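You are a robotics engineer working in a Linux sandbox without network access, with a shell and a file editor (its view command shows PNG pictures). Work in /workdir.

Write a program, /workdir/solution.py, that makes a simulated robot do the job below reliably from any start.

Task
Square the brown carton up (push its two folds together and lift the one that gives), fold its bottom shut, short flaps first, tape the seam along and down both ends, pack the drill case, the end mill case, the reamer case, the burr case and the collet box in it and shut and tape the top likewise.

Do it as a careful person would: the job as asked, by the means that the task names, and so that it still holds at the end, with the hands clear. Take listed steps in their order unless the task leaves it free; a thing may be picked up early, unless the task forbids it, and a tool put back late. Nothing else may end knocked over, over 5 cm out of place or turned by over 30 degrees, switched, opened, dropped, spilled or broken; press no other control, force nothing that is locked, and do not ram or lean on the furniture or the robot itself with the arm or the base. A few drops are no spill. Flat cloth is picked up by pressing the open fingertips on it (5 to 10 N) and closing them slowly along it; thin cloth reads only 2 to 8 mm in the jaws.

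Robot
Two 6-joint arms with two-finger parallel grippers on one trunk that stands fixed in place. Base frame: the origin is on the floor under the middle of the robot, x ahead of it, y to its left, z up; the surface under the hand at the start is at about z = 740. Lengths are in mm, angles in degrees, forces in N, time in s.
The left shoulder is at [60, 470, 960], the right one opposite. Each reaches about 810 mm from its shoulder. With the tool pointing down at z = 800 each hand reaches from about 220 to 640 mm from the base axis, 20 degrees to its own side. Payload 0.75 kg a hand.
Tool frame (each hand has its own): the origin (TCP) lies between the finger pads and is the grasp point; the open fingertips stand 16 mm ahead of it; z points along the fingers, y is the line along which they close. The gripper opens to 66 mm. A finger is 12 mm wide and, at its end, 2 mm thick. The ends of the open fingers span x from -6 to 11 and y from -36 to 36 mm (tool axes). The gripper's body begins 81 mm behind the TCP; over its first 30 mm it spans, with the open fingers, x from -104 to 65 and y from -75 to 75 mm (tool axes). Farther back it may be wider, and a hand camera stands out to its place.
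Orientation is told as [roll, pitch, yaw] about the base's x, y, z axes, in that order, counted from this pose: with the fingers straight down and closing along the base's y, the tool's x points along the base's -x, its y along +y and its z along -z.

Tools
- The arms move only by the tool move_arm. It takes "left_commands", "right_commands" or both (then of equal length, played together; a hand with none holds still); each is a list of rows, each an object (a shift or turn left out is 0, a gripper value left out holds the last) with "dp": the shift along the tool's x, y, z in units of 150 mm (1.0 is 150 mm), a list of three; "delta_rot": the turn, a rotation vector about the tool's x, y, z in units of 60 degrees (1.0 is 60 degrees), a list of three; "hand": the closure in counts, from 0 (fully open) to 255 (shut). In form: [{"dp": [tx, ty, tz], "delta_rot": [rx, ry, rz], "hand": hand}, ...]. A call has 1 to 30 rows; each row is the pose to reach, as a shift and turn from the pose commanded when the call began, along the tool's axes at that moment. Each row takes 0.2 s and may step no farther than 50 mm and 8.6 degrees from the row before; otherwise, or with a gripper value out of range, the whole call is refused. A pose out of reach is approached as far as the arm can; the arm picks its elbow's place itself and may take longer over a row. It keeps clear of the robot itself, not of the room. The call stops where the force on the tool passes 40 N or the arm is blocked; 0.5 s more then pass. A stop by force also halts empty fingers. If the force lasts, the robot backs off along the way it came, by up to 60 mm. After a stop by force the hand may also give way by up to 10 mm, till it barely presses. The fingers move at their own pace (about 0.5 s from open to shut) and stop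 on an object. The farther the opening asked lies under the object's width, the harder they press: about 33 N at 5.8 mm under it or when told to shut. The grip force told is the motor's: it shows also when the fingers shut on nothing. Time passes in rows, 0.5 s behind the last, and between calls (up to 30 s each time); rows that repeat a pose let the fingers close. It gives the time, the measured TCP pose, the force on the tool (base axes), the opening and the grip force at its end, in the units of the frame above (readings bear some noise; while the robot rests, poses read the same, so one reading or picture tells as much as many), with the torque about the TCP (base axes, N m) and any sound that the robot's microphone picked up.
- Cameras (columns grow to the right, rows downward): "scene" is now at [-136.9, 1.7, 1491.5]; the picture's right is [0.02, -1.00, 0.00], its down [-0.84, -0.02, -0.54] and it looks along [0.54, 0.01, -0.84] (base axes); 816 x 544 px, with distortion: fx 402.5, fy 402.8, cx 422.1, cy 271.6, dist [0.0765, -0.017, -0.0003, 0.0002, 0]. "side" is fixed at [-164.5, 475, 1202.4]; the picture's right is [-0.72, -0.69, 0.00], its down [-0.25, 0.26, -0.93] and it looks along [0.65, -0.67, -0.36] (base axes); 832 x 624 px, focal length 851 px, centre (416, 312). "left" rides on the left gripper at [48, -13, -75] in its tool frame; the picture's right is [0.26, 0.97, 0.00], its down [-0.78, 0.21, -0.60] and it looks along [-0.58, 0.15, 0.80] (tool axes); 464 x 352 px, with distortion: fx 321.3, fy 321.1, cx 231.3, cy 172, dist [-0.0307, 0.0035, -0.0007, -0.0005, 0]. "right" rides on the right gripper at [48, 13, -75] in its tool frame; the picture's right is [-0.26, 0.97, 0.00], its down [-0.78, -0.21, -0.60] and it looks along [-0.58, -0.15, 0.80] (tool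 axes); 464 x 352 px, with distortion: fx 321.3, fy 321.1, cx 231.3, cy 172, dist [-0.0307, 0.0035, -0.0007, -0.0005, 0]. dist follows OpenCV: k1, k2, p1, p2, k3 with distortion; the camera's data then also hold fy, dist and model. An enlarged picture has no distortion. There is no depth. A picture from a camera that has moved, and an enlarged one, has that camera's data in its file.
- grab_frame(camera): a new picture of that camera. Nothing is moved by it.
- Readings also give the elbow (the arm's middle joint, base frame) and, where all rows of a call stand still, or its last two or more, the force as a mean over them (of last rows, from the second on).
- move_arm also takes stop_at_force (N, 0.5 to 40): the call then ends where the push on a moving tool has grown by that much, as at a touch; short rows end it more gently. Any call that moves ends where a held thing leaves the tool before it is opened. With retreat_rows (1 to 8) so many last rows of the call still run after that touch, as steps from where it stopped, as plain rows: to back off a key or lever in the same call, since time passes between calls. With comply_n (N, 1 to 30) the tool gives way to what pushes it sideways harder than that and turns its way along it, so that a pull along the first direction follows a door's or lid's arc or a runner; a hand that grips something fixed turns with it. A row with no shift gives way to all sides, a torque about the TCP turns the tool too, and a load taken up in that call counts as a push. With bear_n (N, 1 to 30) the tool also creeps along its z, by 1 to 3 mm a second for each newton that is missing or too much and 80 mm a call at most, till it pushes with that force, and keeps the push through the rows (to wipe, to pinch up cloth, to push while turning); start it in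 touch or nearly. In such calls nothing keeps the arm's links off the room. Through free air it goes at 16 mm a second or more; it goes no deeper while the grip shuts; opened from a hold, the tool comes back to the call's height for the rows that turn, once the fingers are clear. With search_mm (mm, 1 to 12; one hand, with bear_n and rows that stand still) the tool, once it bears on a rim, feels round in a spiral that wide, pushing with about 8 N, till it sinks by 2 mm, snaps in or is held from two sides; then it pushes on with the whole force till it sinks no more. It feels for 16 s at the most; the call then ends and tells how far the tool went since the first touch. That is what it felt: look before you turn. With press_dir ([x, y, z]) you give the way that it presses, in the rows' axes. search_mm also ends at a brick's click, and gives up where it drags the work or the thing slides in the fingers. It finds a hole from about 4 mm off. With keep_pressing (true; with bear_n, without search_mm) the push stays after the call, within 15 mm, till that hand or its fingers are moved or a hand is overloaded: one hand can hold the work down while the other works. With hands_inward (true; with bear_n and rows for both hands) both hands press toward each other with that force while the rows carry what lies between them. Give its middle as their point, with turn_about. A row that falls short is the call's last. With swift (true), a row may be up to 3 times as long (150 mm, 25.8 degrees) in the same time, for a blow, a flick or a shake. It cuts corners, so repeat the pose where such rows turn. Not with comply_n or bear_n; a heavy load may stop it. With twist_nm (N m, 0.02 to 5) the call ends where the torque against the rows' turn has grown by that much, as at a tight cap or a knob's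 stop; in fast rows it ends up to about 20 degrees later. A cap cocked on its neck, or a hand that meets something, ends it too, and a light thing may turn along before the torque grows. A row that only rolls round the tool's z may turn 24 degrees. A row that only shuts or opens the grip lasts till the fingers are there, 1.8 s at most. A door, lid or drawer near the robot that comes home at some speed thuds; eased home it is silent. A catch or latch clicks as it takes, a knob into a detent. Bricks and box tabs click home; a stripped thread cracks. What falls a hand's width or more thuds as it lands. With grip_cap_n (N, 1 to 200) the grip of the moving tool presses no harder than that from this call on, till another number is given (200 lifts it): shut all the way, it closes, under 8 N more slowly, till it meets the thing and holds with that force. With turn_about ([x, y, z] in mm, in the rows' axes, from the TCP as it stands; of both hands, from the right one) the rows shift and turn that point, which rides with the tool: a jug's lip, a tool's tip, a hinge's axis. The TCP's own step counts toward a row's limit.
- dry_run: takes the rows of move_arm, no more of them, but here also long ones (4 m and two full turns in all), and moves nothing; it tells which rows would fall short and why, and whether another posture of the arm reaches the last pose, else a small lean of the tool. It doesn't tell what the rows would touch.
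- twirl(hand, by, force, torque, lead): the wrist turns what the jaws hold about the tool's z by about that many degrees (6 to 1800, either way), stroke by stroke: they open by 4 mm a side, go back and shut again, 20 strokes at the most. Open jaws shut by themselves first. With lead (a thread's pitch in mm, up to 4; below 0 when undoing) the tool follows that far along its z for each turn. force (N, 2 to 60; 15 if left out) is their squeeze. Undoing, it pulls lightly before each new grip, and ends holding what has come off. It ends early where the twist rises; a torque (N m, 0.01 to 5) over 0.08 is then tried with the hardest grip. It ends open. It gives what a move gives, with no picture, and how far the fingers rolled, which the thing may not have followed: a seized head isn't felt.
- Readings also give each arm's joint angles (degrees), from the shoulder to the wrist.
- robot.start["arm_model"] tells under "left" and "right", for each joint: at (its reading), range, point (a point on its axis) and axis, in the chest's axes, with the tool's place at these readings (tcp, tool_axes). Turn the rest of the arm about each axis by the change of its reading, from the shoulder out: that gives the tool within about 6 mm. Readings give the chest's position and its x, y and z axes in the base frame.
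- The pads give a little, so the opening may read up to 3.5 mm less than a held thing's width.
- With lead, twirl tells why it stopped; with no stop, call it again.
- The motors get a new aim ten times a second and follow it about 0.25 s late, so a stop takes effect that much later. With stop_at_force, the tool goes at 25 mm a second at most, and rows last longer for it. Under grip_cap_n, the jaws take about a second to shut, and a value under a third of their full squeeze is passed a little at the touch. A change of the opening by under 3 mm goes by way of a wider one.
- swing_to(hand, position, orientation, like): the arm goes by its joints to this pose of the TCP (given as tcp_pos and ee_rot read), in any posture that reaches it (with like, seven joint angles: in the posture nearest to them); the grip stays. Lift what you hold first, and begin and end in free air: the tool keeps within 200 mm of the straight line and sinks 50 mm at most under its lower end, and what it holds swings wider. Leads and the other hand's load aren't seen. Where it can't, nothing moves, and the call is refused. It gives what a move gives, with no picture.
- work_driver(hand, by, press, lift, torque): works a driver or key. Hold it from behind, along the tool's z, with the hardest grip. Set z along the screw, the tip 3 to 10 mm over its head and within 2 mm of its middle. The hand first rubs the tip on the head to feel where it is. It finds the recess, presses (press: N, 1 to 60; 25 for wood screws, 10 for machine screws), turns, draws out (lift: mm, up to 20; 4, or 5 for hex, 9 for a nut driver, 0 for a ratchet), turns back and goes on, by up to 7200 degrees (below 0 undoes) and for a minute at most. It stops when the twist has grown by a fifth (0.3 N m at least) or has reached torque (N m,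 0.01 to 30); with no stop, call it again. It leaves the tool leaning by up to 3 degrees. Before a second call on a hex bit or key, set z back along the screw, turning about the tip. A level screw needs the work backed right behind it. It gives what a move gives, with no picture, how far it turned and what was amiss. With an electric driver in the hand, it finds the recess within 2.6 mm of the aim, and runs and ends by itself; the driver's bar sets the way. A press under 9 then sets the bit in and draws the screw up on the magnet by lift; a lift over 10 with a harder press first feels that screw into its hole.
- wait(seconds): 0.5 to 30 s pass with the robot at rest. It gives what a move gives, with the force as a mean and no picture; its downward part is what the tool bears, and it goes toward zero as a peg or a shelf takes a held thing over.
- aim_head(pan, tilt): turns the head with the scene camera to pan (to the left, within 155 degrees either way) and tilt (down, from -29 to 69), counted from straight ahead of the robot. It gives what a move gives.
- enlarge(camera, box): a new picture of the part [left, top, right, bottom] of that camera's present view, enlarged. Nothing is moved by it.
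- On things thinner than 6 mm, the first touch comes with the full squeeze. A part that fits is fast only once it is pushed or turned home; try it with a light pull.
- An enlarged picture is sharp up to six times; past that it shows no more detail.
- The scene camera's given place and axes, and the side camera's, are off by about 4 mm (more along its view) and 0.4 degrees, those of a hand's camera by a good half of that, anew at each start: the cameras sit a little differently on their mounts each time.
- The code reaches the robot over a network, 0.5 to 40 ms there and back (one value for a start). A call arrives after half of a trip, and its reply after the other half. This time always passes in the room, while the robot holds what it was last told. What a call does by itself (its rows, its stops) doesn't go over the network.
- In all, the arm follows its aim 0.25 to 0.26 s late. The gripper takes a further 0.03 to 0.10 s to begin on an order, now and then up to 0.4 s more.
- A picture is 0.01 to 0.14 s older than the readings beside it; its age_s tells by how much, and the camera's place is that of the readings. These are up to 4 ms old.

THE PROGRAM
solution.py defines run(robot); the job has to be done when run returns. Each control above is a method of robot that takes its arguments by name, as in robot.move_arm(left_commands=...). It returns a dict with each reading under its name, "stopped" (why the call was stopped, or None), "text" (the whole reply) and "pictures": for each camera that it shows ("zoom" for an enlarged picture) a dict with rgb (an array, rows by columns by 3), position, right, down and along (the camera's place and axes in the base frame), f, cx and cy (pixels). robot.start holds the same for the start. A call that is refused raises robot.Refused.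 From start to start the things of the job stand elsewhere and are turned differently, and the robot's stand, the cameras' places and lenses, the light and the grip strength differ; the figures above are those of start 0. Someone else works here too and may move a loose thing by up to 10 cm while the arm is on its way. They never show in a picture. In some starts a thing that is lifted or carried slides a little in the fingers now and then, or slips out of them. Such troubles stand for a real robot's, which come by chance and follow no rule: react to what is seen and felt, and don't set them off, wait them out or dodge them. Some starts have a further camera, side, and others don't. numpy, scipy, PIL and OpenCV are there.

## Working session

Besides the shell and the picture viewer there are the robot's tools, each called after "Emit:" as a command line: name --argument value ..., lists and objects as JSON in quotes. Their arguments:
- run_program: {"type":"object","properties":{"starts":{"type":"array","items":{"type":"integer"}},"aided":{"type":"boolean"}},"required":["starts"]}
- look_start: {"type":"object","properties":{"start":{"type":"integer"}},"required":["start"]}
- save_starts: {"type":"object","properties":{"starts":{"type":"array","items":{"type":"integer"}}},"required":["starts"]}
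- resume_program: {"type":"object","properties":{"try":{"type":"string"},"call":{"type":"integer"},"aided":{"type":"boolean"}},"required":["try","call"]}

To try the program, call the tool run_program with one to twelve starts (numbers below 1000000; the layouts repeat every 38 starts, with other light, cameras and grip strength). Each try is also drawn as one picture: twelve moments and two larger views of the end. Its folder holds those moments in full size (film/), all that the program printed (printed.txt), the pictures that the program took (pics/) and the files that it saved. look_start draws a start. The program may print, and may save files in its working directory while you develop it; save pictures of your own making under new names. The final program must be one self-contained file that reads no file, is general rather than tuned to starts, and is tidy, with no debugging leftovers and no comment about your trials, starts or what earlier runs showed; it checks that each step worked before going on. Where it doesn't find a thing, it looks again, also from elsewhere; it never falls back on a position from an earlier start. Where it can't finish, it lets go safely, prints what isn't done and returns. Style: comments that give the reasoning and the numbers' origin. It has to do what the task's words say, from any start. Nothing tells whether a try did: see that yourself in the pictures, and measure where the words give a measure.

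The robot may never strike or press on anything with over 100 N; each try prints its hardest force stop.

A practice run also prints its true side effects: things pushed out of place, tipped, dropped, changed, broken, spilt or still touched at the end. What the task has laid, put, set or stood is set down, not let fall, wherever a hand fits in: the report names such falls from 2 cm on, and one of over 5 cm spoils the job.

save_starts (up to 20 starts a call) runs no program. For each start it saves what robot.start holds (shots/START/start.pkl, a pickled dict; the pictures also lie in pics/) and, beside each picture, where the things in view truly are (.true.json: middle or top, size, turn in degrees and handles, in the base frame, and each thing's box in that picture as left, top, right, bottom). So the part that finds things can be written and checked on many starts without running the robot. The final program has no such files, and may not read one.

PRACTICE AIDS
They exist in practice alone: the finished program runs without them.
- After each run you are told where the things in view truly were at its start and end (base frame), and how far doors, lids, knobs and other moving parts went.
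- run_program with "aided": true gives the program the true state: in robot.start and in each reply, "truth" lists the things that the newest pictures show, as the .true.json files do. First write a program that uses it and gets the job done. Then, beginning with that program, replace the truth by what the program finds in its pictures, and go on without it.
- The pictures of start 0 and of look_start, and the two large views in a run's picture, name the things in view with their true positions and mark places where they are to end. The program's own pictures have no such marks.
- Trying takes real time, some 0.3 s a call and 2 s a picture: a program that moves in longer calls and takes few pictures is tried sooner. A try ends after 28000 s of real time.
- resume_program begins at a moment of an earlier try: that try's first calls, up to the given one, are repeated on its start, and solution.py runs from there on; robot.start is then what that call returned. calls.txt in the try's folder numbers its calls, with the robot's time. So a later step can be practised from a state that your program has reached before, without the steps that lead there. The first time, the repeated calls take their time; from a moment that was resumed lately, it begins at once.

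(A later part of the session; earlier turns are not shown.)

```bash
cd /workdir/src; sed -n 58,95p g_job.py; echo ......; sed -n 380,761p g_job.py
```

```text
    def look_at_flat(self):
        self.flat = self.look_for(find_flat_again, self.flat, TABLE)
        return self.flat

    def look_at_lying(self):
        self.lying = self.look_for(find_lying, self.lying, TABLE + SHORT / 2)
        return self.lying

    def look(self, **expected):
        self.carton = self.look_for(find_standing, self.carton._replace(**expected), self.carton.height - 40)
        return self.carton

    def approach(self, look, route, jaws):
        """Bring the hands to the start of a route over a thing. It may have been moved meanwhile,
        so look again from there; the first, unhindered look counts if the two agree."""
        found = look()
        for _ in range(3):
            self.motion.begin(route(found), jaws)
            if not moved(found, look()):
                return found
            self.motion.rest(*HANDS)
            found = look()
        raise Trouble('the work does not stay in its place')

    def survey(self):
        motion, eyes = self.motion, self.eyes
        motion.glide({hand: [motion.folded(hand), REST[hand]] for hand in HANDS})
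        eyes.calibrate()
        self.flat = eyes.search('flat carton', find_flat, vec(420, -270, TABLE), 800)
        self.gun = self.look_at_gun(vec(480, -570), 750)
        cases = {name: self.look_at_case(name) for name in CASES}
        table = eyes.map_table([placed(block(size * Z / 2, size), cases[name]) for name, (_, size) in CASES.items()]
                               + [placed(block(*part), self.gun, GUN_HEIGHT) for part in GUN_SHAPE]
                               + [placed(SHEET, self.flat)])
        fixed = [PLATE] + gun_boxes(self.gun) + table.behind()
        self.drag = plan_drag(self.flat, fixed)
        self.layout = Layout(table, fixed, traffic(self.drag, self.gun), cases)
......
                raise Trouble('a short flap did not go down inside')
            motion.pinch({hand: 3.5 + depth * sin(19) / cos(19) for hand, depth in depths.items()}, 15)
        for seconds in (30, 30) if carton.height == UPRIGHT else (1,):
            motion.call('wait', seconds=seconds)
        motion.pinch({LEFT: 56, RIGHT: 56}, 200)
        motion.both(*([short_flap(carton, hand, *how) for hand in HANDS] for how in ((40, 0), (25, 55), (-25, 85))),
                    step=15)
        motion.rest(*HANDS)
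        if min(self.look(flaps=(90, 90) + carton.flaps[2:]).flaps[:2]) < 70:
            raise Trouble('a short flap has not stayed down')

    def fold_long_flaps(self):
        """Bend both long flaps in at once; the left hand then keeps them down alone."""
        motion = self.motion

        def first(carton):
            return min(0, min(carton.flaps[2:]) - 25) if min(carton.flaps[2:]) < -20 else 0

        def route(carton):
            near = long_flaps(carton, first(carton), gap=20, beyond=40)
            return ([[shifted(pose, 50 * Z) for pose in near], near,
                     long_flaps(carton, first(carton), gap=20 if first(carton) == 0 else 5)]
                    + [long_flaps(carton, angle) for angle in (0, 45, 90)] + [long_flaps(carton, 90, roll=0)])

        carton = self.carton = self.approach(self.look, lambda carton: by_hand(route(carton)), {LEFT: 60, RIGHT: 0})
        motion.both(*route(carton)[1:3], step=30 if first(carton) == 0 else 15)
        if first(carton) == 0:              # else the hands have just risen, and their lag will reverse
            motion.settle(*HANDS)
        pushes = motion.bend(partial(long_flaps, carton), np.arange(90, first(carton), -10)[::-1], vec(4, 4))
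        motion.move(LEFT, *(long_flaps(carton, 90, pushes + 3, roll=roll)[0] for roll in (-40, -20, 0)), turn=4)
        motion.lift(RIGHT, 80 * Z + 40 * carton.across)
        motion.rest(RIGHT)
        carton = self.look(flaps=(90,) * 4)
        far, near = (tip_of(motion.pose(LEFT), side) - carton.rim for side in (31, -31))
        if far[2] + near[2] > 28 or min(-far @ carton.across, near @ carton.across) < 8:
            raise Trouble('the left fingers do not keep both long flaps down')
        if taping_margin(carton) < 0:
            raise Trouble('the carton has slid out of the gun\'s reach')

    # The tape gun

    def round_gun(self):
        """What the gun has to keep clear of."""
        cases = [case_box(name, place) for name, place in self.layout.cases.items()]
        return [PLATE] + cases + self.layout.table.behind() + carton_boxes(self.carton)

    def take_handle(self, pose):
        motion = self.motion
        motion.move(RIGHT, shifted(pose, 40 * Z))
        motion.settle(RIGHT)
        motion.move(RIGHT, pose, step=10)
        motion.grip({RIGHT: 0}, grip_cap_n=200)
        if not 17 < motion.opening(RIGHT) < 28:
            raise Trouble(f'the gun\'s handle is not squarely in the jaws ({motion.opening(RIGHT)} mm)')

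    def leave_handle(self):
        motion = self.motion
        motion.grip({RIGHT: 50})
        self.grip = None
        motion.lift(RIGHT, 30 * Z - 50 * motion.goal(RIGHT).R[:, 2])
        motion.rest(RIGHT)

    def lay_gun_back(self, up):
        """Lift the gun along a path by its handle's end, and lay it on its plate in its place."""
        motion, arm, down = self.motion, self.motion.arms[RIGHT], laying_gun(self.gun)
        motion.travel({RIGHT: postures(RIGHT, up[0])[0][0]}, {RIGHT: 50})
        motion.trim(RIGHT)
        self.take_handle(up[1])
        arm.load = GUN_WEIGHT, NONE
        motion.move(RIGHT, *up[2:], step=12)
        motion.glide({RIGHT: [postures(RIGHT, down[0])[0][0]]})
        motion.move(RIGHT, *down[1:-1], step=12)
        arm.load = 0.0, NONE
        motion.move(RIGHT, down[-1], step=5)
        self.leave_handle()

    def restore_gun(self):
        """See that the gun lies on its plate near its place; it may have slipped from the fingers."""
        for _ in range(6):
            place = self.look_at_gun(self.gun, 900, GUN_LIES)
            if place[3] == 0 and np.hypot(*(place - self.gun)[:2]) < 40 and abs(wrap(place[2] - self.gun[2])) < 20:
                return
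            place = self.look_at_gun(place, 550, GUN_LIES)
            if up := abs(place[3]) != 90 and hanging_gun(place, self.round_gun()):
                self.lay_gun_back(up)
            elif plan := drawing_gun(place, self.round_gun()):
                self.draw(*plan)
            else:
                break
        raise Trouble('the tape gun cannot be brought back to its place')

    def fetch_gun(self):
        motion = self.motion
        pose = on_gun(self.approach(lambda: self.look_at_gun(self.gun), lambda place: {
            RIGHT: [shifted(on_gun(place), height * Z) for height in (110, 0)]}, {RIGHT: 50}))
        self.take_handle(pose)
        self.grip = gun_grip(50)
        motion.arms[RIGHT].load = GUN_WEIGHT, self.grip.R.T @ vec(80, 10, 0)
        motion.move(RIGHT, shifted(pose, 40 * Z), step=8)
        motion.move(RIGHT, shifted(pose, 110 * Z))

    def carry_gun(self, pose):
        motion, arm, end = self.motion, self.motion.arms[RIGHT], postures(RIGHT, pose)[0][0]
        if arm.guessed or arm.q[4] < 0:
            return motion.travel({RIGHT: end})
        table = Box(vec(0, 0, TABLE), np.eye(3), vec(2000, 2000, 25))
        motion.glide({RIGHT: gun_route(arm.q, end, self.grip, [table] + self.round_gun())})

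    def roller(self):
        """Where the gun's roller is: along the seam, and over the rim."""
        pose = self.motion.pose(RIGHT)
        point = pose.p + pose.R @ self.grip.R.T @ (ROLLER - self.grip.p) - self.carton.rim
        return point @ self.carton.along, point[2]

    def roll(self, *way, step=6):
        self.motion.move(RIGHT, *(gunning(self.carton, self.grip, *how) for how in way), step=step, turn=3)

    def look_at_grip(self):
        motion = self.motion
        pose = motion.pose(RIGHT)
        grip = find_grip(self.eyes.view(pose.p - 40 * Z, 500), pose, self.grip)
        if grip is None or not 17 < motion.opening(RIGHT) < 28:
            raise Trouble('the gun is not squarely in the hand')
        self.grip = grip

    def steady_carton(self):
        """The left fingertips press on the far long flap, beside the gun's way."""
        motion, carton = self.motion, self.carton
        press = tip_at(carton.rim + 10 * carton.along - 55 * carton.across + 2 * Z,
                       leaning(-heading(carton.yaw - 55), 40, -90))
        motion.lift(LEFT, 30 * Z + 10 * carton.along)
        motion.move(LEFT, shifted(press, 35 * Z), jaw=0)
        motion.move(LEFT, press, press._replace(push=-12 * Z), step=10)

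    def roll_up(self):
        """Press the tape on 58 mm down the right end, and roll up and over the edge. Wrist and jaws
        have 20 mm of play at the roller, and the handle may have slid in them, so each push is
        counted from where the roller is felt to bear. The tape sticks from about 4 N on."""
        self.roll(BEFORE_END, step=20)
        self.look_at_grip()
        self.roll((-145, -55, 282), step=20)
        self.motion.settle(RIGHT)
        self.roll((-135, -58, 282), (-116, -58, 282), (-116, -58, 282, (7, 0)))
        wall = self.roller()[0]
        self.roll((wall, -58, 282, (6, 0)), (wall, -30, 282, (6, 2)))
        self.motion.heard = ''
        self.roll((wall, -16, 282, (6, 2)), step=3)
        wall = self.roller()[0]
        for level in range(-12, 40, 2):
            self.roll((wall, level, 282, (5, 1)))
            ahead = self.roller()[0] - wall
            if ahead > 3:
                break
        else:
            raise Trouble('the roller did not come to the first edge')
        # The roller's middle is now about as far over the rim as it is ahead of the wall. The push
        # is eased, or the soft arm would make it leap too far for the tape.
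        self.roll((wall, level, 282, (2, 1)), step=3)
        for top in level - min(ahead, 14) + vec(12, 17, 22):
            self.roll((wall, top + 5, 281, (2, 0)), (wall + 8, top, 280, (2, -7)), (wall + 15, top, 279, (3, -7)),
                      step=3)
            if self.roller()[0] > wall + 14:
                return self.roll((-20, self.roller()[1], 276, (3, -7)))
        raise Trouble('the roller did not get over the first edge')

    def roll_down(self):
        """Tilt the gun, feel for the far edge, and roll down the left end. The roller, of radius
        14 mm, would climb back unless it is wholly over the edge before it bears on the end. The
        tape snaps at a gap of 40 mm, but also, harmlessly, where it meets another strip down an
        end. Tells whether it stayed whole from edge to edge."""
        for along, tilt in ((20, 262), (40, 240), (55, 222), (65, 208)):
            self.roll((along, self.roller()[1], tilt, (3, -7)))
        level = self.roller()[1]
        for along in range(69, 140, 4):
            self.roll((along, level + 3, 208, (3, -8)))
            if self.roller()[1] < level - 8:
                break
        else:
            raise Trouble('the roller did not drop over the far edge')
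        for down in range(1, 40, 4):
            if self.roller()[1] < level - 22:
                break
            self.roll((along, level - down, 208, (3, -8)))
        for _ in range(2):
            self.roll((self.roller()[0], level - 25, 208, (-7, 0)), step=3)
        whole = 'snap' not in self.motion.heard
        self.roll((self.roller()[0], level - 54, 208, (-7, -2)), step=3)
        return whole and self.roller()[1] < level - 30

    def cut_tape(self):
        """Tilted and drawn away, the gun cuts the tape. It then goes back over the carton."""
        along, height = self.roller()
        self.roll((along + 10, height, 222), (along + 45, height + 5, 250))
        self.roll((150, 60, 255), (0, 60, 275), (-120, 32, 280), step=20)

    def tape(self):
        """Once the tape holds the flaps, the left hand leaves the seam. A strip that has a gap
        gets another on top."""
        motion = self.motion
        self.carry_gun(gunning(self.carton, self.grip, *BEFORE_END))
        for strip in range(3):
            self.roll_up()
            if strip == 0:
                self.steady_carton()
            whole = self.roll_down()
            self.cut_tape()
            if whole:
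                motion.lift(LEFT, 40 * Z)
                motion.rest(LEFT)
                return
        raise Trouble('the tape did not run in one piece')

    def return_gun(self):
        motion, pose = self.motion, on_gun(self.gun)
        self.carry_gun(shifted(pose, 110 * Z))
        motion.move(RIGHT, shifted(pose, 40 * Z))
        motion.settle(RIGHT)
        motion.move(RIGHT, shifted(pose, 12 * Z), step=5)
        motion.arms[RIGHT].load = 0.0, NONE
        motion.move(RIGHT, pose, step=3)
        self.leave_handle()

    def check_tape(self):
        """The right end faces away from the head, so the right hand looks at it."""
        motion, carton = self.motion, self.look()
        if min(carton.flaps[2:]) < 80 or not shows_tape(self.eyes.view(carton.rim, 400), carton, 1):
            raise Trouble('the tape does not run along the seam and down its left end')
        way = heading(carton.yaw - 15)
        motion.begin({RIGHT: [tip_at(carton.sides[1][0] - 80 * way + 45 * Z, leaning(way, 30))]}, {RIGHT: 66})
        view = self.eyes.hand_view(RIGHT)
        motion.rest(RIGHT)
        if not shows_tape(view, carton, -1):
            raise Trouble('the tape does not run down the right end')

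    def seal(self, place):
        self.restore_gun()
        if not self.taped:
            carton = self.look()
            if moved(place, carton, 25) or abs(carton.skew) > 8 or taping_margin(carton) < 0:
                self.set_straight(place)
            if max(self.carton.flaps[2:]) < 25:     # else the long flaps cover the short ones
                self.fold_short_flaps()
            self.fold_long_flaps()
            self.fetch_gun()
            self.tape()
            self.taped = True
            self.return_gun()
            self.restore_gun()
        self.taped = False
        self.check_tape()

    def turn_over(self):
        """Turn the carton onto its taped bottom, at the place for packing."""
        motion, high = self.motion, vec(*(FOLDING.rim + PACKING.rim)[:2] / 2, TABLE + 175)

        def route(carton):
            middle, yaw = carton.rim - DEPTH / 2 * Z, carton.yaw
            way = [turning_over(middle + 120 * Z, yaw, 180, gap=60), turning_over(middle, yaw, 180, gap=25),
                   turning_over(middle, yaw, 180), turning_over(middle, yaw, 180, 10),
                   turning_over(vec(*middle[:2], high[2]), yaw, 180, 10)]
            way += [turning_over(high, np.interp(roll, [120, 180], [PACKING.yaw, yaw]), roll, 10)
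                    for roll in range(160, -1, -20)]
            return way + [turning_over(PACKING.rim - 8 * Z, PACKING.yaw, 0, 10)]

        if self.carton.height == ON_FLAPS:  # else an earlier attempt got it that far
            way = route(self.approach(self.look, lambda carton: by_hand(route(carton)), {LEFT: 60, RIGHT: 0}))
            motion.both(way[1])
            motion.settle(*HANDS)
            motion.both(*way[2:4], step=8)
            motion.both(*way[4:], step=12, turn=4)
            self.carton = PACKING
            self.leave(PACKING.rim - DEPTH / 2 * Z, PACKING.yaw)
        self.look(flaps=(0,) * 4)

    def leave(self, middle, yaw):
        """Let go of the upright carton. The left hand rises as it backs off, for the deck behind it."""
        motion = self.motion
        motion.both(turning_over(middle, yaw, 0, 10), step=6)
        motion.both(*(turning_over(middle + up * Z, yaw, 0, gap=gap) for up, gap in ((4, 3), (6, 12), (20, 22))),
                    step=8)
        motion.both(turning_over(middle + 180 * Z, yaw, 0, gap=45))
        motion.rest(*HANDS)

    def spread_long_flaps(self):
        """Bend the long flaps outward, so that a hand fits in. Each hand pushes the harder the
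        more it trails, which keeps the two in balance and the carton in its place."""
        motion = self.motion

        def route(carton):
            return ([spreading(carton, 0, gap=10, beyond=beyond) for beyond in (53, 0)]
                    + [spreading(carton, angle) for angle in range(0, 121, 15)])

        carton = self.approach(self.look, lambda carton: by_hand(route(carton)), {LEFT: 0, RIGHT: 64})
        motion.both(route(carton)[1])
        motion.bend(partial(spreading, carton), range(10, 116, 15), vec(4, 4))
        motion.call('wait', seconds=3)
        motion.both(*(spreading(carton, angle, gap=5) for angle in (100, 80, 60)),
                    spreading(carton, 30, gap=10, beyond=73), step=12)
        motion.rest(*HANDS)
        if max(self.look(flaps=PACKING.flaps).flaps[2:]) > -35:
            raise Trouble('the long flaps have not stayed spread')

    def set_straight(self, goal):
        """Slide the carton between the hands to a place for folding. The two left fingertips
        also bring the short wall square to the line of the push. They hold it 35 mm under the
        rim, which keeps the left gripper over the robot's deck. The left hand comes down flatter
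        than its forearm, since the wrist is singular where the two are in line."""
        motion = self.motion

        def route(carton):
            middle, yaw = carton.rim - 35 * Z, carton.yaw
            way = [holding(middle + 160 * Z, yaw, 0, 15, gap=50), turning_over(middle, yaw, 0, gap=25),
                   turning_over(middle, yaw, 0), turning_over(middle, yaw, 0, 10)]
            return way + [turning_over(middle + k * (goal.rim - carton.rim), yaw + k * (goal.yaw - yaw), 0, 10)
                          for k in (0.25, 0.5, 0.75, 1)]

        way = route(self.approach(self.look, lambda carton: by_hand(route(carton)), {LEFT: 60, RIGHT: 0}))
        motion.both(way[1])
        motion.settle(*HANDS)
        motion.both(*way[2:], step=8, turn=3)
        self.carton = self.carton._replace(x=goal.x, y=goal.y, yaw=goal.yaw, skew=0)
        self.leave(goal.rim - 35 * Z, goal.yaw)
        if moved(goal, self.look(), 25) or abs(self.carton.skew) > 10:
            raise Trouble('the carton does not stand square in its place')

    # The whole

    def withdraw(self):
        """After a trouble: lay what is held back where it came from, and take the hands away."""
        motion = self.motion
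        if motion.opening(RIGHT) < 10:
            self.grip = None
        if not self.grip:
            motion.arms[RIGHT].load = 0.0, NONE
        if self.held:
            self.upset.add(self.held[0])
            self.held = self.held if motion.opening(self.held[1]) > 10 else None
        for hand in (RIGHT, LEFT):
            loaded = hand == RIGHT and self.grip or self.held and hand == self.held[1]
            if not loaded and 4 < motion.opening(hand) < 50:
                motion.pinch({hand: motion.opening(hand) + 15}, 200)
            motion.back_out(hand)
        if self.grip:
            self.return_gun()
        if self.held:
            _, hand, path = self.held
            motion.travel({hand: postures(hand, path[-1])[0][0]})
            self.set_down(path[::-1], 16)

    def attempt(self, words, step, *arguments):
        """Try a step up to four times; tells whether it worked."""
        for _ in range(4):
            try:
                step(*arguments)
                return True
            except Trouble as trouble:
                print(f'Trying to {words}: {trouble}.')
            for _ in range(3):
                try:
                    self.withdraw()
                    break
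                except Trouble as trouble:
                    print(f'Withdrawing: {trouble}.')
            else:
                break
        return False

    def steps(self):
        return [('look over the table', self.survey), ('make room', self.clear_table),
                ('square the carton up', self.square_up),
                ('stand it bottom up', self.stand_up), ('fold and tape its bottom', self.seal, FOLDING),
                ('turn it over', self.turn_over), ('spread its flaps', self.spread_long_flaps),
                *((f'pack the {name}', self.pack, name) for name in CASES),
                ('fold and tape its top', self.seal, CLOSING)]


def run(robot):
    job = Job(robot)
    steps = job.steps()
    while steps and job.attempt(*steps[0]):
        del steps[0]
    print('Not done: ' + '; '.join(step[0] for step in steps) + '.' if steps else 'The carton is packed and sealed.')
```

```bash
cd /workdir/src; cat e_paths.py
```

```text
# ---------------------------------------------------------------------------------------------
# Where the hands go on the carton

# The rim's height when the carton stands on its bottom, and when it stands on its open flaps.
UPRIGHT, ON_FLAPS = TABLE + 98, TABLE + 172

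# The carton is folded and taped where both hands reach over it, yet far enough out for the left
# gripper to fit between it and the robot's deck, and turned so that the right wrist can take the
# gun round both ends. Its long flaps' folding turns it some degrees to the left while it is empty,
# but not once it is full. It is packed where both hands reach its floor.
FOLDING = Carton(392, -105, 138, 0, ON_FLAPS, (0, 0, 0, 0))
CLOSING = Carton(400, -105, 141, 0, UPRIGHT, (0, 0, -70, -70))
PACKING = Carton(352, 0, 92, 0, UPRIGHT, (0, 0, -70, -70))

FLAT = lattice((-175, 175), (-123, 123), (0, 10), 35)       # points of the flat carton


def pressing_flat(place, height=0, push=0):
    """The open jaws on the middle of the flat carton, which is 12 mm thick there."""
    return tip_at(vec(*place[:2], TABLE + 12 + height), rot(Z, place[2] + 90) @ DOWN, -push * Z)


SLIDE = 13                                  # room for a fingertip beside each fold


def squaring(place, angle, push=0, inward=0):
    """The left hand against the flat carton's left fold and the right hand on its right one,
    which has risen on an arc by `angle` (2 when flat). They push together along the diagonal,
    and the right one also `inward` along its wall. The carton has first been slid against the
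    left. At a lean of 24 a finger's edge is nearly upright, and bears on the crease itself."""
    way, middle = heading(place[2]), vec(*place[:2], TABLE)
    fold = middle - ((LONG + SHORT) / 2 + SLIDE) * way
    wall = way * cos(angle) + Z * sin(angle)
    corner = fold + LONG * way + 3.5 * Z + SHORT * wall
    diagonal = unit(corner - fold)
    left = leaning(way, np.interp(angle, [10, 40, 90], [25, 40, 46]), -90)
    right = leaning(-way, np.interp(angle, [10, 35, 90, 135], [24, 36, 42, 28]), 90)
    return (tip_at(fold + Z, left, 0.9 * push * (diagonal @ way) * way - 3 * Z),
            tip_at(corner, right, -push * diagonal - inward * wall))


def beside_folds(place, height, push=0):
    """Both hands' fingertips `height` over the table, clear of the flat carton's folds."""
    left, right = (pose._replace(p=pose.p + (TABLE + 2 + height - tip_of(pose)[2]) * Z, push=-push * Z)
                   for pose in squaring(place, 0))
    return left, right._replace(p=right.p + 2 * SLIDE * heading(place[2]))


def holding(middle, yaw, roll, pitch, push=0, gap=0):
    """Both hands pressing on the middles of the short walls. The right fingertips are a pivot;
    the open left jaws, which lie across at `roll` 0, turn the carton about its length. The left
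    fingers point `pitch` away from the side that is uppermost at roll 0."""
    along = heading(yaw)
    jaws = rot(along, roll) @ heading(yaw - 90)
    fingers = -along * cos(pitch) - np.cross(jaws, along) * sin(pitch)
    reach = (LONG / 2 + 3 + gap) * along
    return (tip_at(middle + reach, axes(fingers, jaws), -push * along),
            tip_at(middle - reach, leaning(heading(90 + 0.45 * (yaw - 90)), 68), push * along))


def standing_up(middle, yaw, roll, push=0, gap=0):
    """A quarter turn takes the top, which lies away from the robot, down."""
    return holding(middle, yaw, roll, 22 * cos(roll), push, gap)


def turning_over(middle, yaw, roll, push=0, gap=0):
    """A half turn from roll 180 to 0. The pitch keeps the left wrist over the table and within
    its range."""
    return holding(middle, yaw, roll, np.interp(cos(roll), [-1, 1], [-42, 35]), push, gap)


def short_flap(carton, hand, inward, height, push=(0, 0)):
    """A hand, open by 56 mm, with its inner finger at a place measured from its short flap's
    crease, pushing inward and down. The other finger stays outside the wall."""
    hinge, _, way = carton.sides[HANDS.index(hand)]
    R = leaning(way, 12, 90) @ rot(Y, -4)
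    return tip_at(hinge + inward * way + (height - 3) * Z, R, push[0] * way - push[1] * Z,
                  side=np.sign(R[:, 1] @ way) * 28)


def short_flaps(carton):
    """Pairs of poses that fold the right hand's short flap and then the left one's, with the 4 N
    that a crease takes. Pushed at once, only the weaker would give, and the carton would slide.
    So the other hand backs the wall meanwhile: the left from outside with its inner finger, and
    the right, whose flap is down by then, with its outer one."""
    left, right = (partial(short_flap, carton, hand) for hand in HANDS)
    arc = [(50 * sin(angle) - 4 * cos(angle), 50 * cos(angle), (4 * cos(angle), 4 * sin(angle)))
           for angle in range(0, 106, 15)]
    pairs = [(left(-35, 85), right(-35, 85)), (left(-24, -8), right(-22, 50)), (left(-6, -8), right(-4, 50))]
    pairs += [(left(-6, -8, (max(how[2][0], 0), 0)), right(*how)) for how in arc]
    pairs += [(left(*how), right(52, -15, (0, 3))) for how in ((-20, -5), (-22, 50), (-4, 50))]
    pairs += [(left(*how), right(52, -15, (max(how[2][0], 0), 3))) for how in arc]
    return pairs + [(left(*how), right(*how)) for how in ((46, -20, (0, 2)), (36, -36))]


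def on_flap(carton, side, angle, radius, gap=0):
    """The point `gap` off the outer face of a flap at an angle, and that face's normal."""
    hinge, _, inward = carton.sides[side]
    normal = Z * sin(angle) - inward * cos(angle)
    return hinge + inward + radius * (Z * cos(angle) + inward * sin(angle)) + (2 + gap) * normal, normal


NEAR, FAR = 2, 3


def long_flaps(carton, angle, pushes=(0, 0), gap=0, beyond=0, roll=None):
    """The right fingertips on the near long flap and one open left finger on the far one. Once
    these are flat, the left hand rolls to 0, which puts a finger on each. Under flaps that are
    spread the hands come in flatter and more from the side."""
    spread = [-70, 0]
    (far, out_far), (near, out_near) = (
        on_flap(carton, side, angle, np.interp(angle, [30, 90], [58, radius]) + beyond, gap)
        for side, radius in ((FAR, 46), (NEAR, 50)))
    way = -heading(carton.yaw - np.interp(angle, spread, [60, 25]))
    left = leaning(way, 43, np.interp(angle, [0, 90], [-100, -60]) if roll is None else roll)
    right = leaning(heading(carton.yaw - np.interp(angle, spread, [52, 65])), np.interp(angle, spread, [54, 37]), 85)
    # The fingertips pass each other by 30 to 40 mm, which keeps the hands 25 mm apart. They push
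    # along their line, lest the carton turn.
    passing = np.interp(angle, [30, 90], [30, 40])
    slant = passing * cos(angle) / ((near - far) @ carton.across) * carton.along
    return (tip_at(far + 25 * carton.along, left, -pushes[0] * (out_far + slant), side=31),
            tip_at(near + (25 - passing) * carton.along, right, -pushes[1] * (out_near - slant)))


def spreading(carton, angle, pushes=(0, 0), gap=0, beyond=0):
    """The shut left fingers inside the far long flap and the open right ones inside the near
    one, which they bend outward by `angle`. Their taper keeps them off a flap that is upright."""
    poses = []
    for side, push, taper in zip((FAR, NEAR), pushes, (13, 22)):
        inside = 2 + gap + np.interp(angle, [0, 30, 90], [taper, 9, 2])
        point, normal = on_flap(carton, side, -angle, 57 + beyond, -inside)
        if side == FAR:
            R = leaning(-carton.along, 25, -90)
        else:
            R, point = leaning(-carton.across, np.interp(angle, [0, 60], [24, 5]), 180), point + 5 * carton.along
        poses.append(tip_at(point, R, push * normal))
    return poses


# In the gun's frame: the axle of the roller, and the tool on the handle. The fingers lean
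# towards the roller, so that they are near the gun's middle and clear of its roll.
ROLLER, GUN_WEIGHT = vec(141.5, -50.5, 0), 5.4
GUN_SHAPE = [((-91, -17.5, 0), (122, 20, 34)), ((69, 0, -2), (168, 125, 54))]
GUN_POINTS = np.vstack([lattice(*block(*part)[[0, -1]].T) for part in GUN_SHAPE])


def gun_grip(lean):
    return Pose(vec(-50, -17.5, -1), axes(vec(sin(lean), 0, -cos(lean)), -Y))


def on_gun(place):
    """The tool on the gun that lies at a place. A gun in line with the arm would take the wrist to
    its stop, so then the jaws turn it a little as they shut."""
    def room(pose):
        top = shifted(pose, 110 * Z)
        return min(5, margin(RIGHT, [top, pose], postures(RIGHT, top)[0][0]))

    grip = gun_grip(46)                     # once lifted, it sags till its handle meets the rail
    return max((Pose(placed(grip.p, place, GUN_HEIGHT), rot(Z, place[2] + turn) @ grip.R)
                for turn in (0, 4, -4, 8, -8, 12, -12)), key=room)


def by_handle_end(place, lean, turn):
    """The tool across the end of the handle, with either side of the gun up. Held there, the gun
    swings through between the fingers and hangs 270 mm under them."""
    frame = gun_frame(place)
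    R = axes(frame.R[:, 0] * sin(lean) - Z * cos(lean), -frame.R[:, 1])
    return Pose(vec(*carried(vec(-115, -17.5, 0), frame)[:2], TABLE + 27), rot(Z, turn) @ R)


def laying_gun(place):
    """The hanging gun is lowered on its far end and drawn back, so that it lies down on its plate.
    The pads' friction holds it up to 22 degrees off plumb, so a swing of twice that starts it the
    right way."""
    def path(turn, last):
        way = ((60, 310, -18), (190, 300, 30), (190, 245, 30), (90, 215, 20 + last / 3), (20, 165, last),
               (0, 100, last), (0, 30, last), (0, 0, last))
        return [shifted(by_handle_end(place, lean, turn), ahead * heading(place[2] + turn) + up * Z)
                for ahead, up, lean in way]

    return max((path(turn, last) for turn in (0, 12, -12) for last in (0, -15, -30)),
               key=lambda poses: min(15, *(ease(RIGHT, pose, 50, [PLATE]) for pose in poses)))


BEFORE_END = -160, 15, 282                  # where a strip is begun, for `gunning`


def gunning(carton, grip, along, height, tilt, push=(0, 0)):
    """The tool when the gun's roller is `along` the seam and `height` over the rim, and pushes
    along and up. The handle points at the roller in the direction `tilt`: 270 is straight down."""
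    frame = np.column_stack([carton.along * cos(angle) + Z * sin(angle) for angle in (tilt, tilt - 90)]
                            + [carton.across])
    lever, force = frame @ (ROLLER - grip.p), push[0] * carton.along + push[1] * Z
    return Pose(carton.rim + along * carton.along + height * Z - lever, frame @ grip.R,
                np.r_[force, np.cross(lever / 1000, force)])


def taping_margin(carton):
    """The right arm's margin on a strip. It is nearly stretched at the left end, where each degree
    that the carton is turned to the right costs it 5 mm."""
    way = [BEFORE_END, (-100, -58, 282), (-100, 14, 282), (65, 14, 208), (125, 14, 208), (125, -25, 208)]
    poses = [gunning(carton, gun_grip(54), *how) for how in way]
    return margin(RIGHT, poses, postures(RIGHT, poses[0])[0][0])


# ---------------------------------------------------------------------------------------------
# Where the hands go with the cases

# Each case lies across the carton. Its place along and across, and the height of what it rests
# on: only flat cases lie at the ends, where the short flaps have to be bent down to stay shut.
# Then its tilt while it is put in, and the fingers' lean and place ahead of its middle: with
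# these the gripper's rail, camera and mount pass the walls and flaps by 13 mm or more. The collet
# box is aimed 2.5 mm past the middle, by which the arm that brings it falls short.
Slot = namedtuple('Slot', 'along across rest tilt lean ahead')
SLOTS = {'drill case': Slot(-56, -8, 0, 26, 18, 26), 'end mill case': Slot(56, -8, 0, -26, 18, 26),
         'reamer case': Slot(0, -5, 0, 0, 12, 24), 'burr case': Slot(0, 22, 26, 0, 6, 22),
         'collet box': Slot(-2.5, -46, 26, 0, 18, 0)}

# A way to hold a case: the turn from the case's length to the way in which the fingers lean,
# that lean and one to the side, and how far they are ahead of its middle.
Grasp = namedtuple('Grasp', 'turn lean sideways ahead')


def grasps(name, packing):
    """When a case is only moved on the table, the fingers may lean until the camera nears it,
    and sideways until one is 3 mm over the table and the other 6 mm under the lid."""
    size, slot = CASES[name][1], SLOTS[name]
    turns = range(0, 360, 90 if size[0] == size[1] else 180)
    if packing:
        return [Grasp(turn, slot.lean, 0, slot.ahead) for turn in turns]
    most = min(24, np.degrees((size[2] - 9) / (size[1] + 16)))
    return [Grasp(turn, lean, k * most, ahead) for k in (0, -0.5, 0.5, -1, 1)
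            for ahead in {0, -slot.ahead, slot.ahead} for lean in range(-20, 51, 10) for turn in turns]


def in_hand(name, grasp):
    """The tool in the axes of a case whose x is the way of the lean, from its underside's middle."""
    size = CASES[name][1]
    height = max(8, size[2] - 30, 3 + (size[1] / 2 + 8) * abs(sin(grasp.sideways)))
    return tip_at(vec(grasp.ahead, 0, height), rot(X, grasp.sideways) @ leaning(X, grasp.lean))


def on_table(name, grasp, place):
    tool, turn = in_hand(name, grasp), rot(Z, place[2] + grasp.turn)
    return Pose(vec(*place[:2], TABLE) + turn @ tool.p, turn @ tool.R)


def in_carton(name, grasp, carton, height=0, share=1):
    """The tool with a case `height` over its slot; with `share` 0, level over the middle."""
    along, across, rest, tilt = SLOTS[name][:4]
    up = Z * cos(share * tilt) + carton.along * sin(share * tilt)
    frame = np.column_stack([-carton.across, np.cross(carton.across, up), up])
    height += rest - (DEPTH - 4) + CASES[name][1][1] / 2 * abs(sin(share * tilt))
    middle = carton.rim + share * along * carton.along + across * unit(carton.sides[0][1]) + height * Z
    tool = in_hand(name, grasp)
    return Pose(middle + frame @ tool.p, frame @ tool.R)


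def drawing(hand, point, way, lean, roll):
    """The shut fingertips come down on a point and draw it along `way`, pressing with 6 N. They
    lean away from the shoulder, which lengthens the arm's reach, and follow the forearm as it
    steepens, which keeps the wrist off its singularity."""
    out = unit((point - SHOULDER[hand]) * (1, 1, 0))
    first, last = (leaning(out, angle, roll) for angle in (lean, lean + 0.2 * way @ out))
    return [tip_at(point + 70 * Z - 15 * out, first), tip_at(point + 15 * Z, first), tip_at(point, first, -6 * Z),
            tip_at(point + way, last, -6 * Z), tip_at(point + way + 15 * Z, last), tip_at(point + way + 70 * Z, last)]


def case_box(name, place, beside=0):
    size = CASES[name][1]
    return Box(vec(*place[:2], TABLE + size[2] / 2), rot(Z, place[2]), size / 2 + beside * Y)


def footprint(name, place, beside=0):
    half = CASES[name][1] * (0.5, 0.5, 0) + beside * Y
    return placed(half * [(x, y, 0) for x in (-1, -0.66, -0.33, 0, 0.33, 0.66, 1) for y in (-1, 0, 1)], place)


def carton_boxes(carton):
    return [Box(corner + (a + b) / 2, axes(b, a), vec(4, np.linalg.norm(a), np.linalg.norm(b)) / 2)
            for corner, a, b in carton.panels()]


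def hand_points(pose, opening):
    return pose.p + np.vstack([BODY, finger_points(opening)]) @ pose.R.T


def ease(hand, pose, opening, obstacles, least=4):
    """The room (mm or degrees) that a hand has at a pose with its wrist bent down: to its arm's
    limits and the wrist's singularity, where it needs `least`, and to the obstacles. Within 15 mm
    of full stretch the force reading runs wild and stops the arm."""
    (q, _), reach = postures(hand, pose)
    spare = min(nearest_posture(hand, pose, q)[1], q[4] - 10, reach / 3 - 1)
    return spare - 100 if spare < least else min(2 * spare, clearance(hand_points(pose, opening), obstacles))


def lifting(hand, pose, height):
    """From a grasp straight up, and on up towards the shoulder, where the arm reaches higher."""
    inward = unit((SHOULDER[hand] - pose.p) * (1, 1, 0))
    return [pose, shifted(pose, 45 * Z), shifted(pose, height * (Z + 0.2 * inward))]
```

View /workdir/runs/112_start140/film.png

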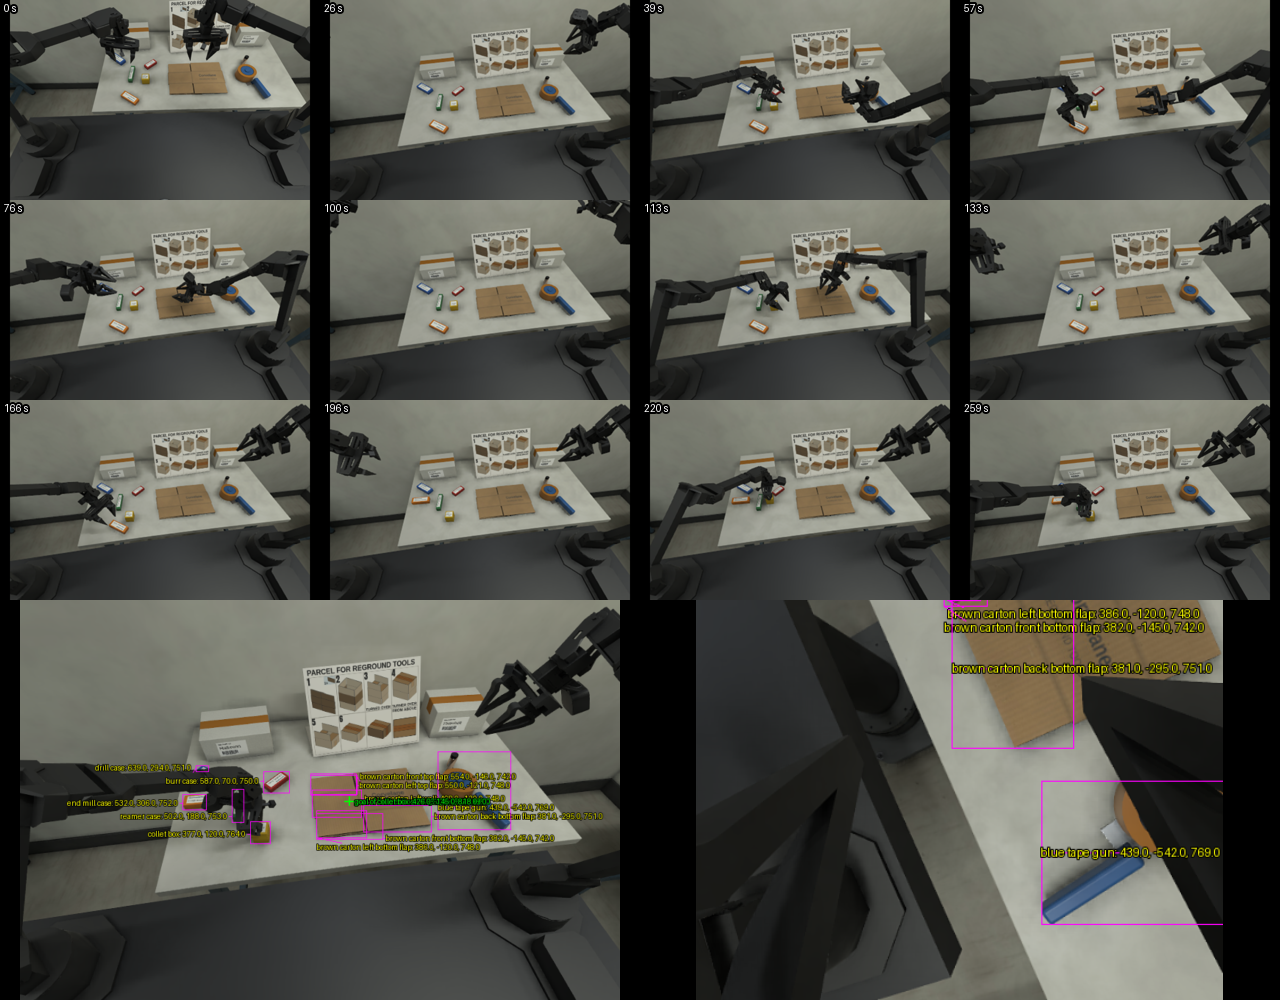

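```bash
cd /workdir/dev; sed -n 95,131p ../runs/112_start140/calls.txt | cut -c1-260; cat harness.py | head -150; cat t50.py
```

```text
95 200.4 s move_arm
96 201.3 s move_arm
97 201.3 s enlarge
98 202.9 s move_arm
99 203.6 s move_arm
100 206.2 s move_arm
101 207.3 s move_arm
102 208.4 s move_arm
103 210.1 s move_arm
104 214.8 s move_arm
105 216.0 s move_arm
106 217.3 s move_arm
107 218.0 s move_arm
108 220.1 s move_arm
109 220.2 s enlarge
110 222.1 s move_arm
111 223.3 s move_arm
112 227.0 s move_arm
113 229.5 s move_arm
114 234.8 s move_arm
115 238.5 s move_arm
116 239.2 s move_arm
117 240.5 s move_arm
118 241.2 s move_arm
119 243.4 s move_arm
120 243.5 s enlarge
121 244.5 s move_arm
122 248.2 s move_arm
123 250.7 s move_arm
124 254.5 s move_arm
125 255.2 s move_arm
126 256.5 s move_arm
127 257.2 s move_arm
128 259.3 s move_arm
129 259.4 s enlarge
130 259.4 s enlarge
"""dev only: logs truth, counts calls, saves checkpoints"""
import glob,sys,os,pickle,contextlib,traceback,time; sys.path.insert(0,'/workdir/dev')
import sol
from sol import *
np.set_printoptions(precision=1,suppress=True,linewidth=220)
class Spy:
    def __init__(s,robot,n=0,start=None):
        s.r=robot; s.n=n; s.start=start or robot.start; s.Refused=robot.Refused; s.now={}; s.truth={}; s.clock=0; s.watch=None; s.pics=[]; s.q=None
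    def __getattr__(s,name):
        def f(**k):
            s.n+=1; r=getattr(s.r,name)(**k); s.clock=r.get('clock',s.clock)
            if r.get('truth') and r.get('pictures'):
                t=r['truth']; s.now={x['name']:x for x in (t['things'] if isinstance(t,dict) else t)}; s.truth.update(s.now)
            if 'left_tcp_pos' in r: s.q={h:np.delete(r[h+'_joint angles'],2) for h in HANDS}
            if name=='enlarge': s.pics.append((s.n,{a:b for a,b in r['pictures']['zoom'].items() if a!='rgb'},dict(s.now),s.q))
            odd=[l for l in r['text'].split('\n') if 'heard' in l or 'reach' in l]
            if r.get('stopped') or any(set(l.replace(',','').split())-{'heard:','rip'} for l in odd): print(f'  [{s.n}] NOTE',' | '.join(odd)[:120],r.get('stopped') and r['stopped'][:100])
            if name=='move_arm' and s.watch: s.watch(r)
            return r
        return f
def angles(T):
    o={k.replace('brown carton ',''):v['now'] for k,v in T.items() if 'now' in v}; c=T.get('brown carton',{})
    return f"T {c.get('centre')} {c.get('yaw')} {c.get('tilt')} "+' '.join(''.join(w[0] for w in k.split())+'=%g'%v for k,v in sorted(o.items()))
def boxpose(now):
    T={k.replace('brown carton','').strip():v for k,v in now.items() if k.startswith('brown')}
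    th=[T[k]['now'] for k in ('left wall','right wall') if k in T]+[180-T[k]['now'] for k in ('back wall',) if k in T]
    th=th[0] if th else 90; d=vec(cos(th),0,sin(th)); e=vec(-sin(th),0,cos(th))
    W={'front':-75*d-2*Z,'back':75*d+2*Z,'left':-100*X+2*e,'right':100*X-2*e}; P=[];Q=[]
    for k,v in T.items():
        w=k.split()
        if k=='': P.append(W['front']);Q.append(v['centre'])
        elif w[-1]=='wall': P.append(W[w[0]]);Q.append(v['centre'])
        elif w[-1]=='flap': P.append(W[w[0]]+Y*(48 if w[0] in('front','back') else 45)*(1 if w[1]=='top' else -1));Q.append(v['pivot'])
    if len(P)<3: return None
    P=np.array(P,float);Q=np.array(Q,float); R=Rotation.align_vectors(Q-Q.mean(0),P-P.mean(0))[0].as_matrix()
    return Q.mean(0)-R@P.mean(0),R,th
def logged(fn):
    def run(robot):
        with open('log.txt','w',buffering=1) as f, contextlib.redirect_stdout(f):
            spy=Spy(robot)
            try: fn(spy)
            except Exception: traceback.print_exc(file=f)
            pickle.dump(spy.pics,open('pics.pkl','wb'))
    return run
def report(spy,job,tag):
    v=job.eyes.view(vec(420,-60,800),620); b=boxpose(spy.now); print(f'== [{spy.n}] {tag} t={spy.clock:.0f} cpu={time.process_time():.0f} heard',job.motion.heard[-60:]); job.motion.heard=''
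    print('   ',angles(spy.now)[2:]); 
    if b: print('    true',b[0],'yaw %.1f'%azimuth(b[1][:,0]),'up',b[1][:,1],'th',b[2],'| seen',np.array([*job.carton[:5],*job.carton.flaps]) if job.carton else job.lying if job.lying is not None else job.flat)
def save(spy,job,i):
    r=job.motion.robot; job.motion.robot=None; pickle.dump((spy.n,i,job,spy.truth),open(f'ck{i}.pkl','wb')); job.motion.robot=r
def staged(resume=None,last=99,hook=None,tries=2):
    @logged
    def run(spy):
        i=0
        if resume:
            spy.n,i,job,spy.truth=pickle.load(open(glob.glob('/workdir/runs/'+resume)[0],'rb')); job.motion.robot=spy; i+=1; [a.__dict__.setdefault('guessed',True) for a in job.motion.arms.values()]
        else: job=Job(spy)
        if hook: hook(spy,job)
        notes(spy,job,tries)
        for i,(words,*step) in list(enumerate(job.steps()))[i:last+1]:
            if not job.attempt(words,*step): report(spy,job,'FAILED'); return
            report(spy,job,f'{i} {words}'); save(spy,job,i)
    return run
def peek(spy,job,tag='',width=450):
    c=job.carton; m=job.motion; job.eyes.view(c.rim,width); b=boxpose(spy.now); F=lambda v:vec(v@c.along,v@c.across,v[2])
    A=angles(spy.now).split(); A=[a for a in A if '=' in a and 'w=' not in a]
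    print(f'[{spy.n}] {tag}',' '.join(A),'box',b and F(b[0]-c.rim+48*Z),b and '%.0f'%wrap(azimuth(b[1][:,0])-c.yaw,180),b and '%.0f'%np.degrees(np.arccos(min(1,abs(b[1][2,1])))),'lag',*[F(m.lag(h)) for h in HANDS],'F',*['%.0f'%np.linalg.norm(m.goal(h).push[:3]) for h in HANDS])
def stepwise(spy,job,when=lambda k:k.get('step',30)<=8):
    m=job.motion; follow=Motion.follow
    def f(self,paths,**k):
        if not when(k): return follow(self,paths,**k)
        for row in zip(*paths.values()): follow(self,{h:[p] for h,p in zip(paths,row)},**k); peek(spy,job)
    Motion.follow=f
def truegun(spy,job):
    g=spy.now.get('blue tape gun')
    if not g: return None
    P=job.motion.pose(RIGHT); G=P.R@job.grip.R.T; C=vec(*g['centre'])
    a=unit(G@vec(-93,-17.5,0)); d=unit(vec(*g['handles'][0])-C); return C,Rotation.from_rotvec(np.cross(a,d)).as_matrix()@G
def gunlog(spy,job):
    roll=Job.roll
    def f(self,*way,**k):
        roll(self,*way,**k); c=self.carton; self.eyes.view(c.rim+way[-1][0]*c.along+60*Z,420); t=truegun(spy,job); F=lambda v:vec(v@c.along,v@c.across,v[2])
        A=' '.join(a for a in angles(spy.now).split() if 'f=' in a); b=boxpose(spy.now)
        print(f'[{spy.n}]',np.array(way[-1][:3],float),'read',np.array(self.roller()),'true',t and F(t[0]+t[1]@ROLLER-c.rim),'w',self.motion.opening(RIGHT),'box',b and F(b[0]-c.rim+48*Z))
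    Job.roll=f

def griplog(spy,job):
    g=Motion.grip
    def f(self,jaws,**k):
        g(self,jaws,**k)
        if len(jaws)==2: peek(spy,job,'grip %s read %s'%(np.array(list(jaws.values())),[self.opening(h) for h in HANDS]))
    Motion.grip=f

class Enough(Exception): pass
def notes(spy,job,tries):
    """log sub-steps and troubles; give up after `tries` troubles in one step"""
    def wrapm(name):
        g=getattr(Job,name)
        if hasattr(g,'plain'): g=g.plain
        def f(self,*a):
            r=g(self,*a)
            if name=='roll_down': print(f'  [{spy.n}] strip whole',r)
            elif name=='pick': print(f'  [{spy.n}] picked',a[0],a[1],tuple(np.round(a[2])),self.layout.cases[a[0]],'true',spy.truth.get(a[0],{}).get('centre'),'w',self.motion.opening(a[1]),'sunk %.1f'%self.sunk[2])
            elif name=='centre': print(f'  [{spy.n}] centred; off %.1f'%off_middle(self.eyes.view(self.carton.rim,400),self.carton,a[0]),spy.now.get(a[0],{}).get('centre'),spy.now.get(a[0],{}).get('tilt'))
            elif name=='draw': print(f'  [{spy.n}] DRAWN',a[0],tip_of(a[1][2]),tip_of(a[1][3]))
            elif name=='look_from_above': print(f'  [{spy.n}] ABOVE',a[0],r)
            elif name=='start_fold': print(f'  [{spy.n}] fold gave',r,a[1])
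            elif name=='look_at_grip': print(f'  [{spy.n}] grip',self.grip.p,'%.0f'%np.degrees(np.arctan2(self.grip.R[0,2],-self.grip.R[2,2])))
            else: self.eyes.view(self.carton.rim,500); print(f'  [{spy.n}] {name}',angles(spy.now)[2:],'m%.0f'%taping_margin(self.carton))
            return r
        f.plain=g; setattr(Job,name,f)
    for n in ('fold_short_flaps','fold_long_flaps','roll_down','pick','look_at_grip','start_fold','centre','draw','look_from_above'): wrapm(n)
    w=getattr(Job.withdraw,'plain',Job.withdraw); at=getattr(Job.attempt,'plain',Job.attempt); count=[0]
    def withdraw(self):
        report(spy,self,'TROUBLE') if self.eyes.white is not None else None
        count[0]+=1
        if count[0]>tries: raise Enough
        w(self)
    def attempt(self,words,step,*a):
        count[0]=0
        def traced(*a):
            try: step(*a)
            except Trouble:
                print('  at',' > '.join(f'{f.name}:{f.lineno}' for f in traceback.extract_tb(sys.exc_info()[2])[1:6])); raise
        try: return at(self,words,traced,*a)
        except Enough: return False
    withdraw.plain=w; attempt.plain=at; Job.withdraw=withdraw; Job.attempt=attempt
def sqlog(spy,job):
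    m=job.motion; follow=Motion.follow
    def f(self,paths,**k):
        if k.get('step',30)>10: return follow(self,paths,**k)
        for row in zip(*paths.values()):
            follow(self,{h:[p] for h,p in zip(paths,row)},**k); job.eyes.view(vec(*job.flat[:2],780),620); b=boxpose(spy.now); c=spy.now.get('brown carton',{})
            print(f'[{spy.n}] th',b and b[2],'front',c.get('centre'),c.get('yaw'),c.get('tilt'),'tips',*[tip_of(m.pose(h)) for h in HANDS],'lag',*[m.lag(h) for h in HANDS],'F',*[np.array(m.reading[h+'_ft_force']) for h in HANDS],'%.0f'%np.linalg.norm(m.goal(RIGHT).push[:3]))
    Motion.follow=f
def thlog(spy,job,limit=12):
    m=job.motion; follow=Motion.follow
    def f(self,paths,**k):
        if k.get('step',30)>limit: return follow(self,paths,**k)
        for row in zip(*paths.values()):
            follow(self,{h:[p] for h,p in zip(paths,row)},**k); job.eyes.view(vec(400,-130,820),620); b=boxpose(spy.now)
            if not b: print(f'[{spy.n}] none'); continue
            L=lambda p:(p-b[0])@b[1]
            print(f'[{spy.n}] t={spy.clock:.0f} th',b[2],'mid',b[0],'up',b[1][:,1],'tips in box',*[L(tip_of(m.pose(h))) for h in HANDS],'lag',*[m.lag(h) for h in HANDS],'%.0f'%np.linalg.norm(m.goal(RIGHT).push[:3]))
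    Motion.follow=f

def longlog(spy,job):
    g=Job.fold_long_flaps
    def f(self):
        old=Motion.follow; stepwise(spy,job,lambda k:True)
import sys,glob,pickle,os; sys.path.insert(0,'/workdir/dev')
from harness import *
from PIL import Image
d=glob.glob('/workdir/runs/'+sys.argv[1])[0]; P=pickle.load(open(d+'/pics.pkl','rb'))
files=sorted(glob.glob(d+'/pics/*_zoom.png'),key=lambda f:int(os.path.basename(f).split('_')[0]))
files=files[-len(P):]
ims=[]
for n in map(int,sys.argv[2:]):
    i=[j for j,p in enumerate(P) if p[0]==n][0]
    im=cv2.resize(np.array(Image.open(files[i]).convert('RGB')),(660,440)); cv2.putText(im,str(n),(4,24),0,.8,(255,0,255),2); ims.append(im)
ims+=[ims[0]*0]*(-len(ims)%2)
Image.fromarray(np.vstack([np.hstack(ims[k:k+2]) for k in range(0,len(ims),2)])).save('/workdir/view/s.png')
```

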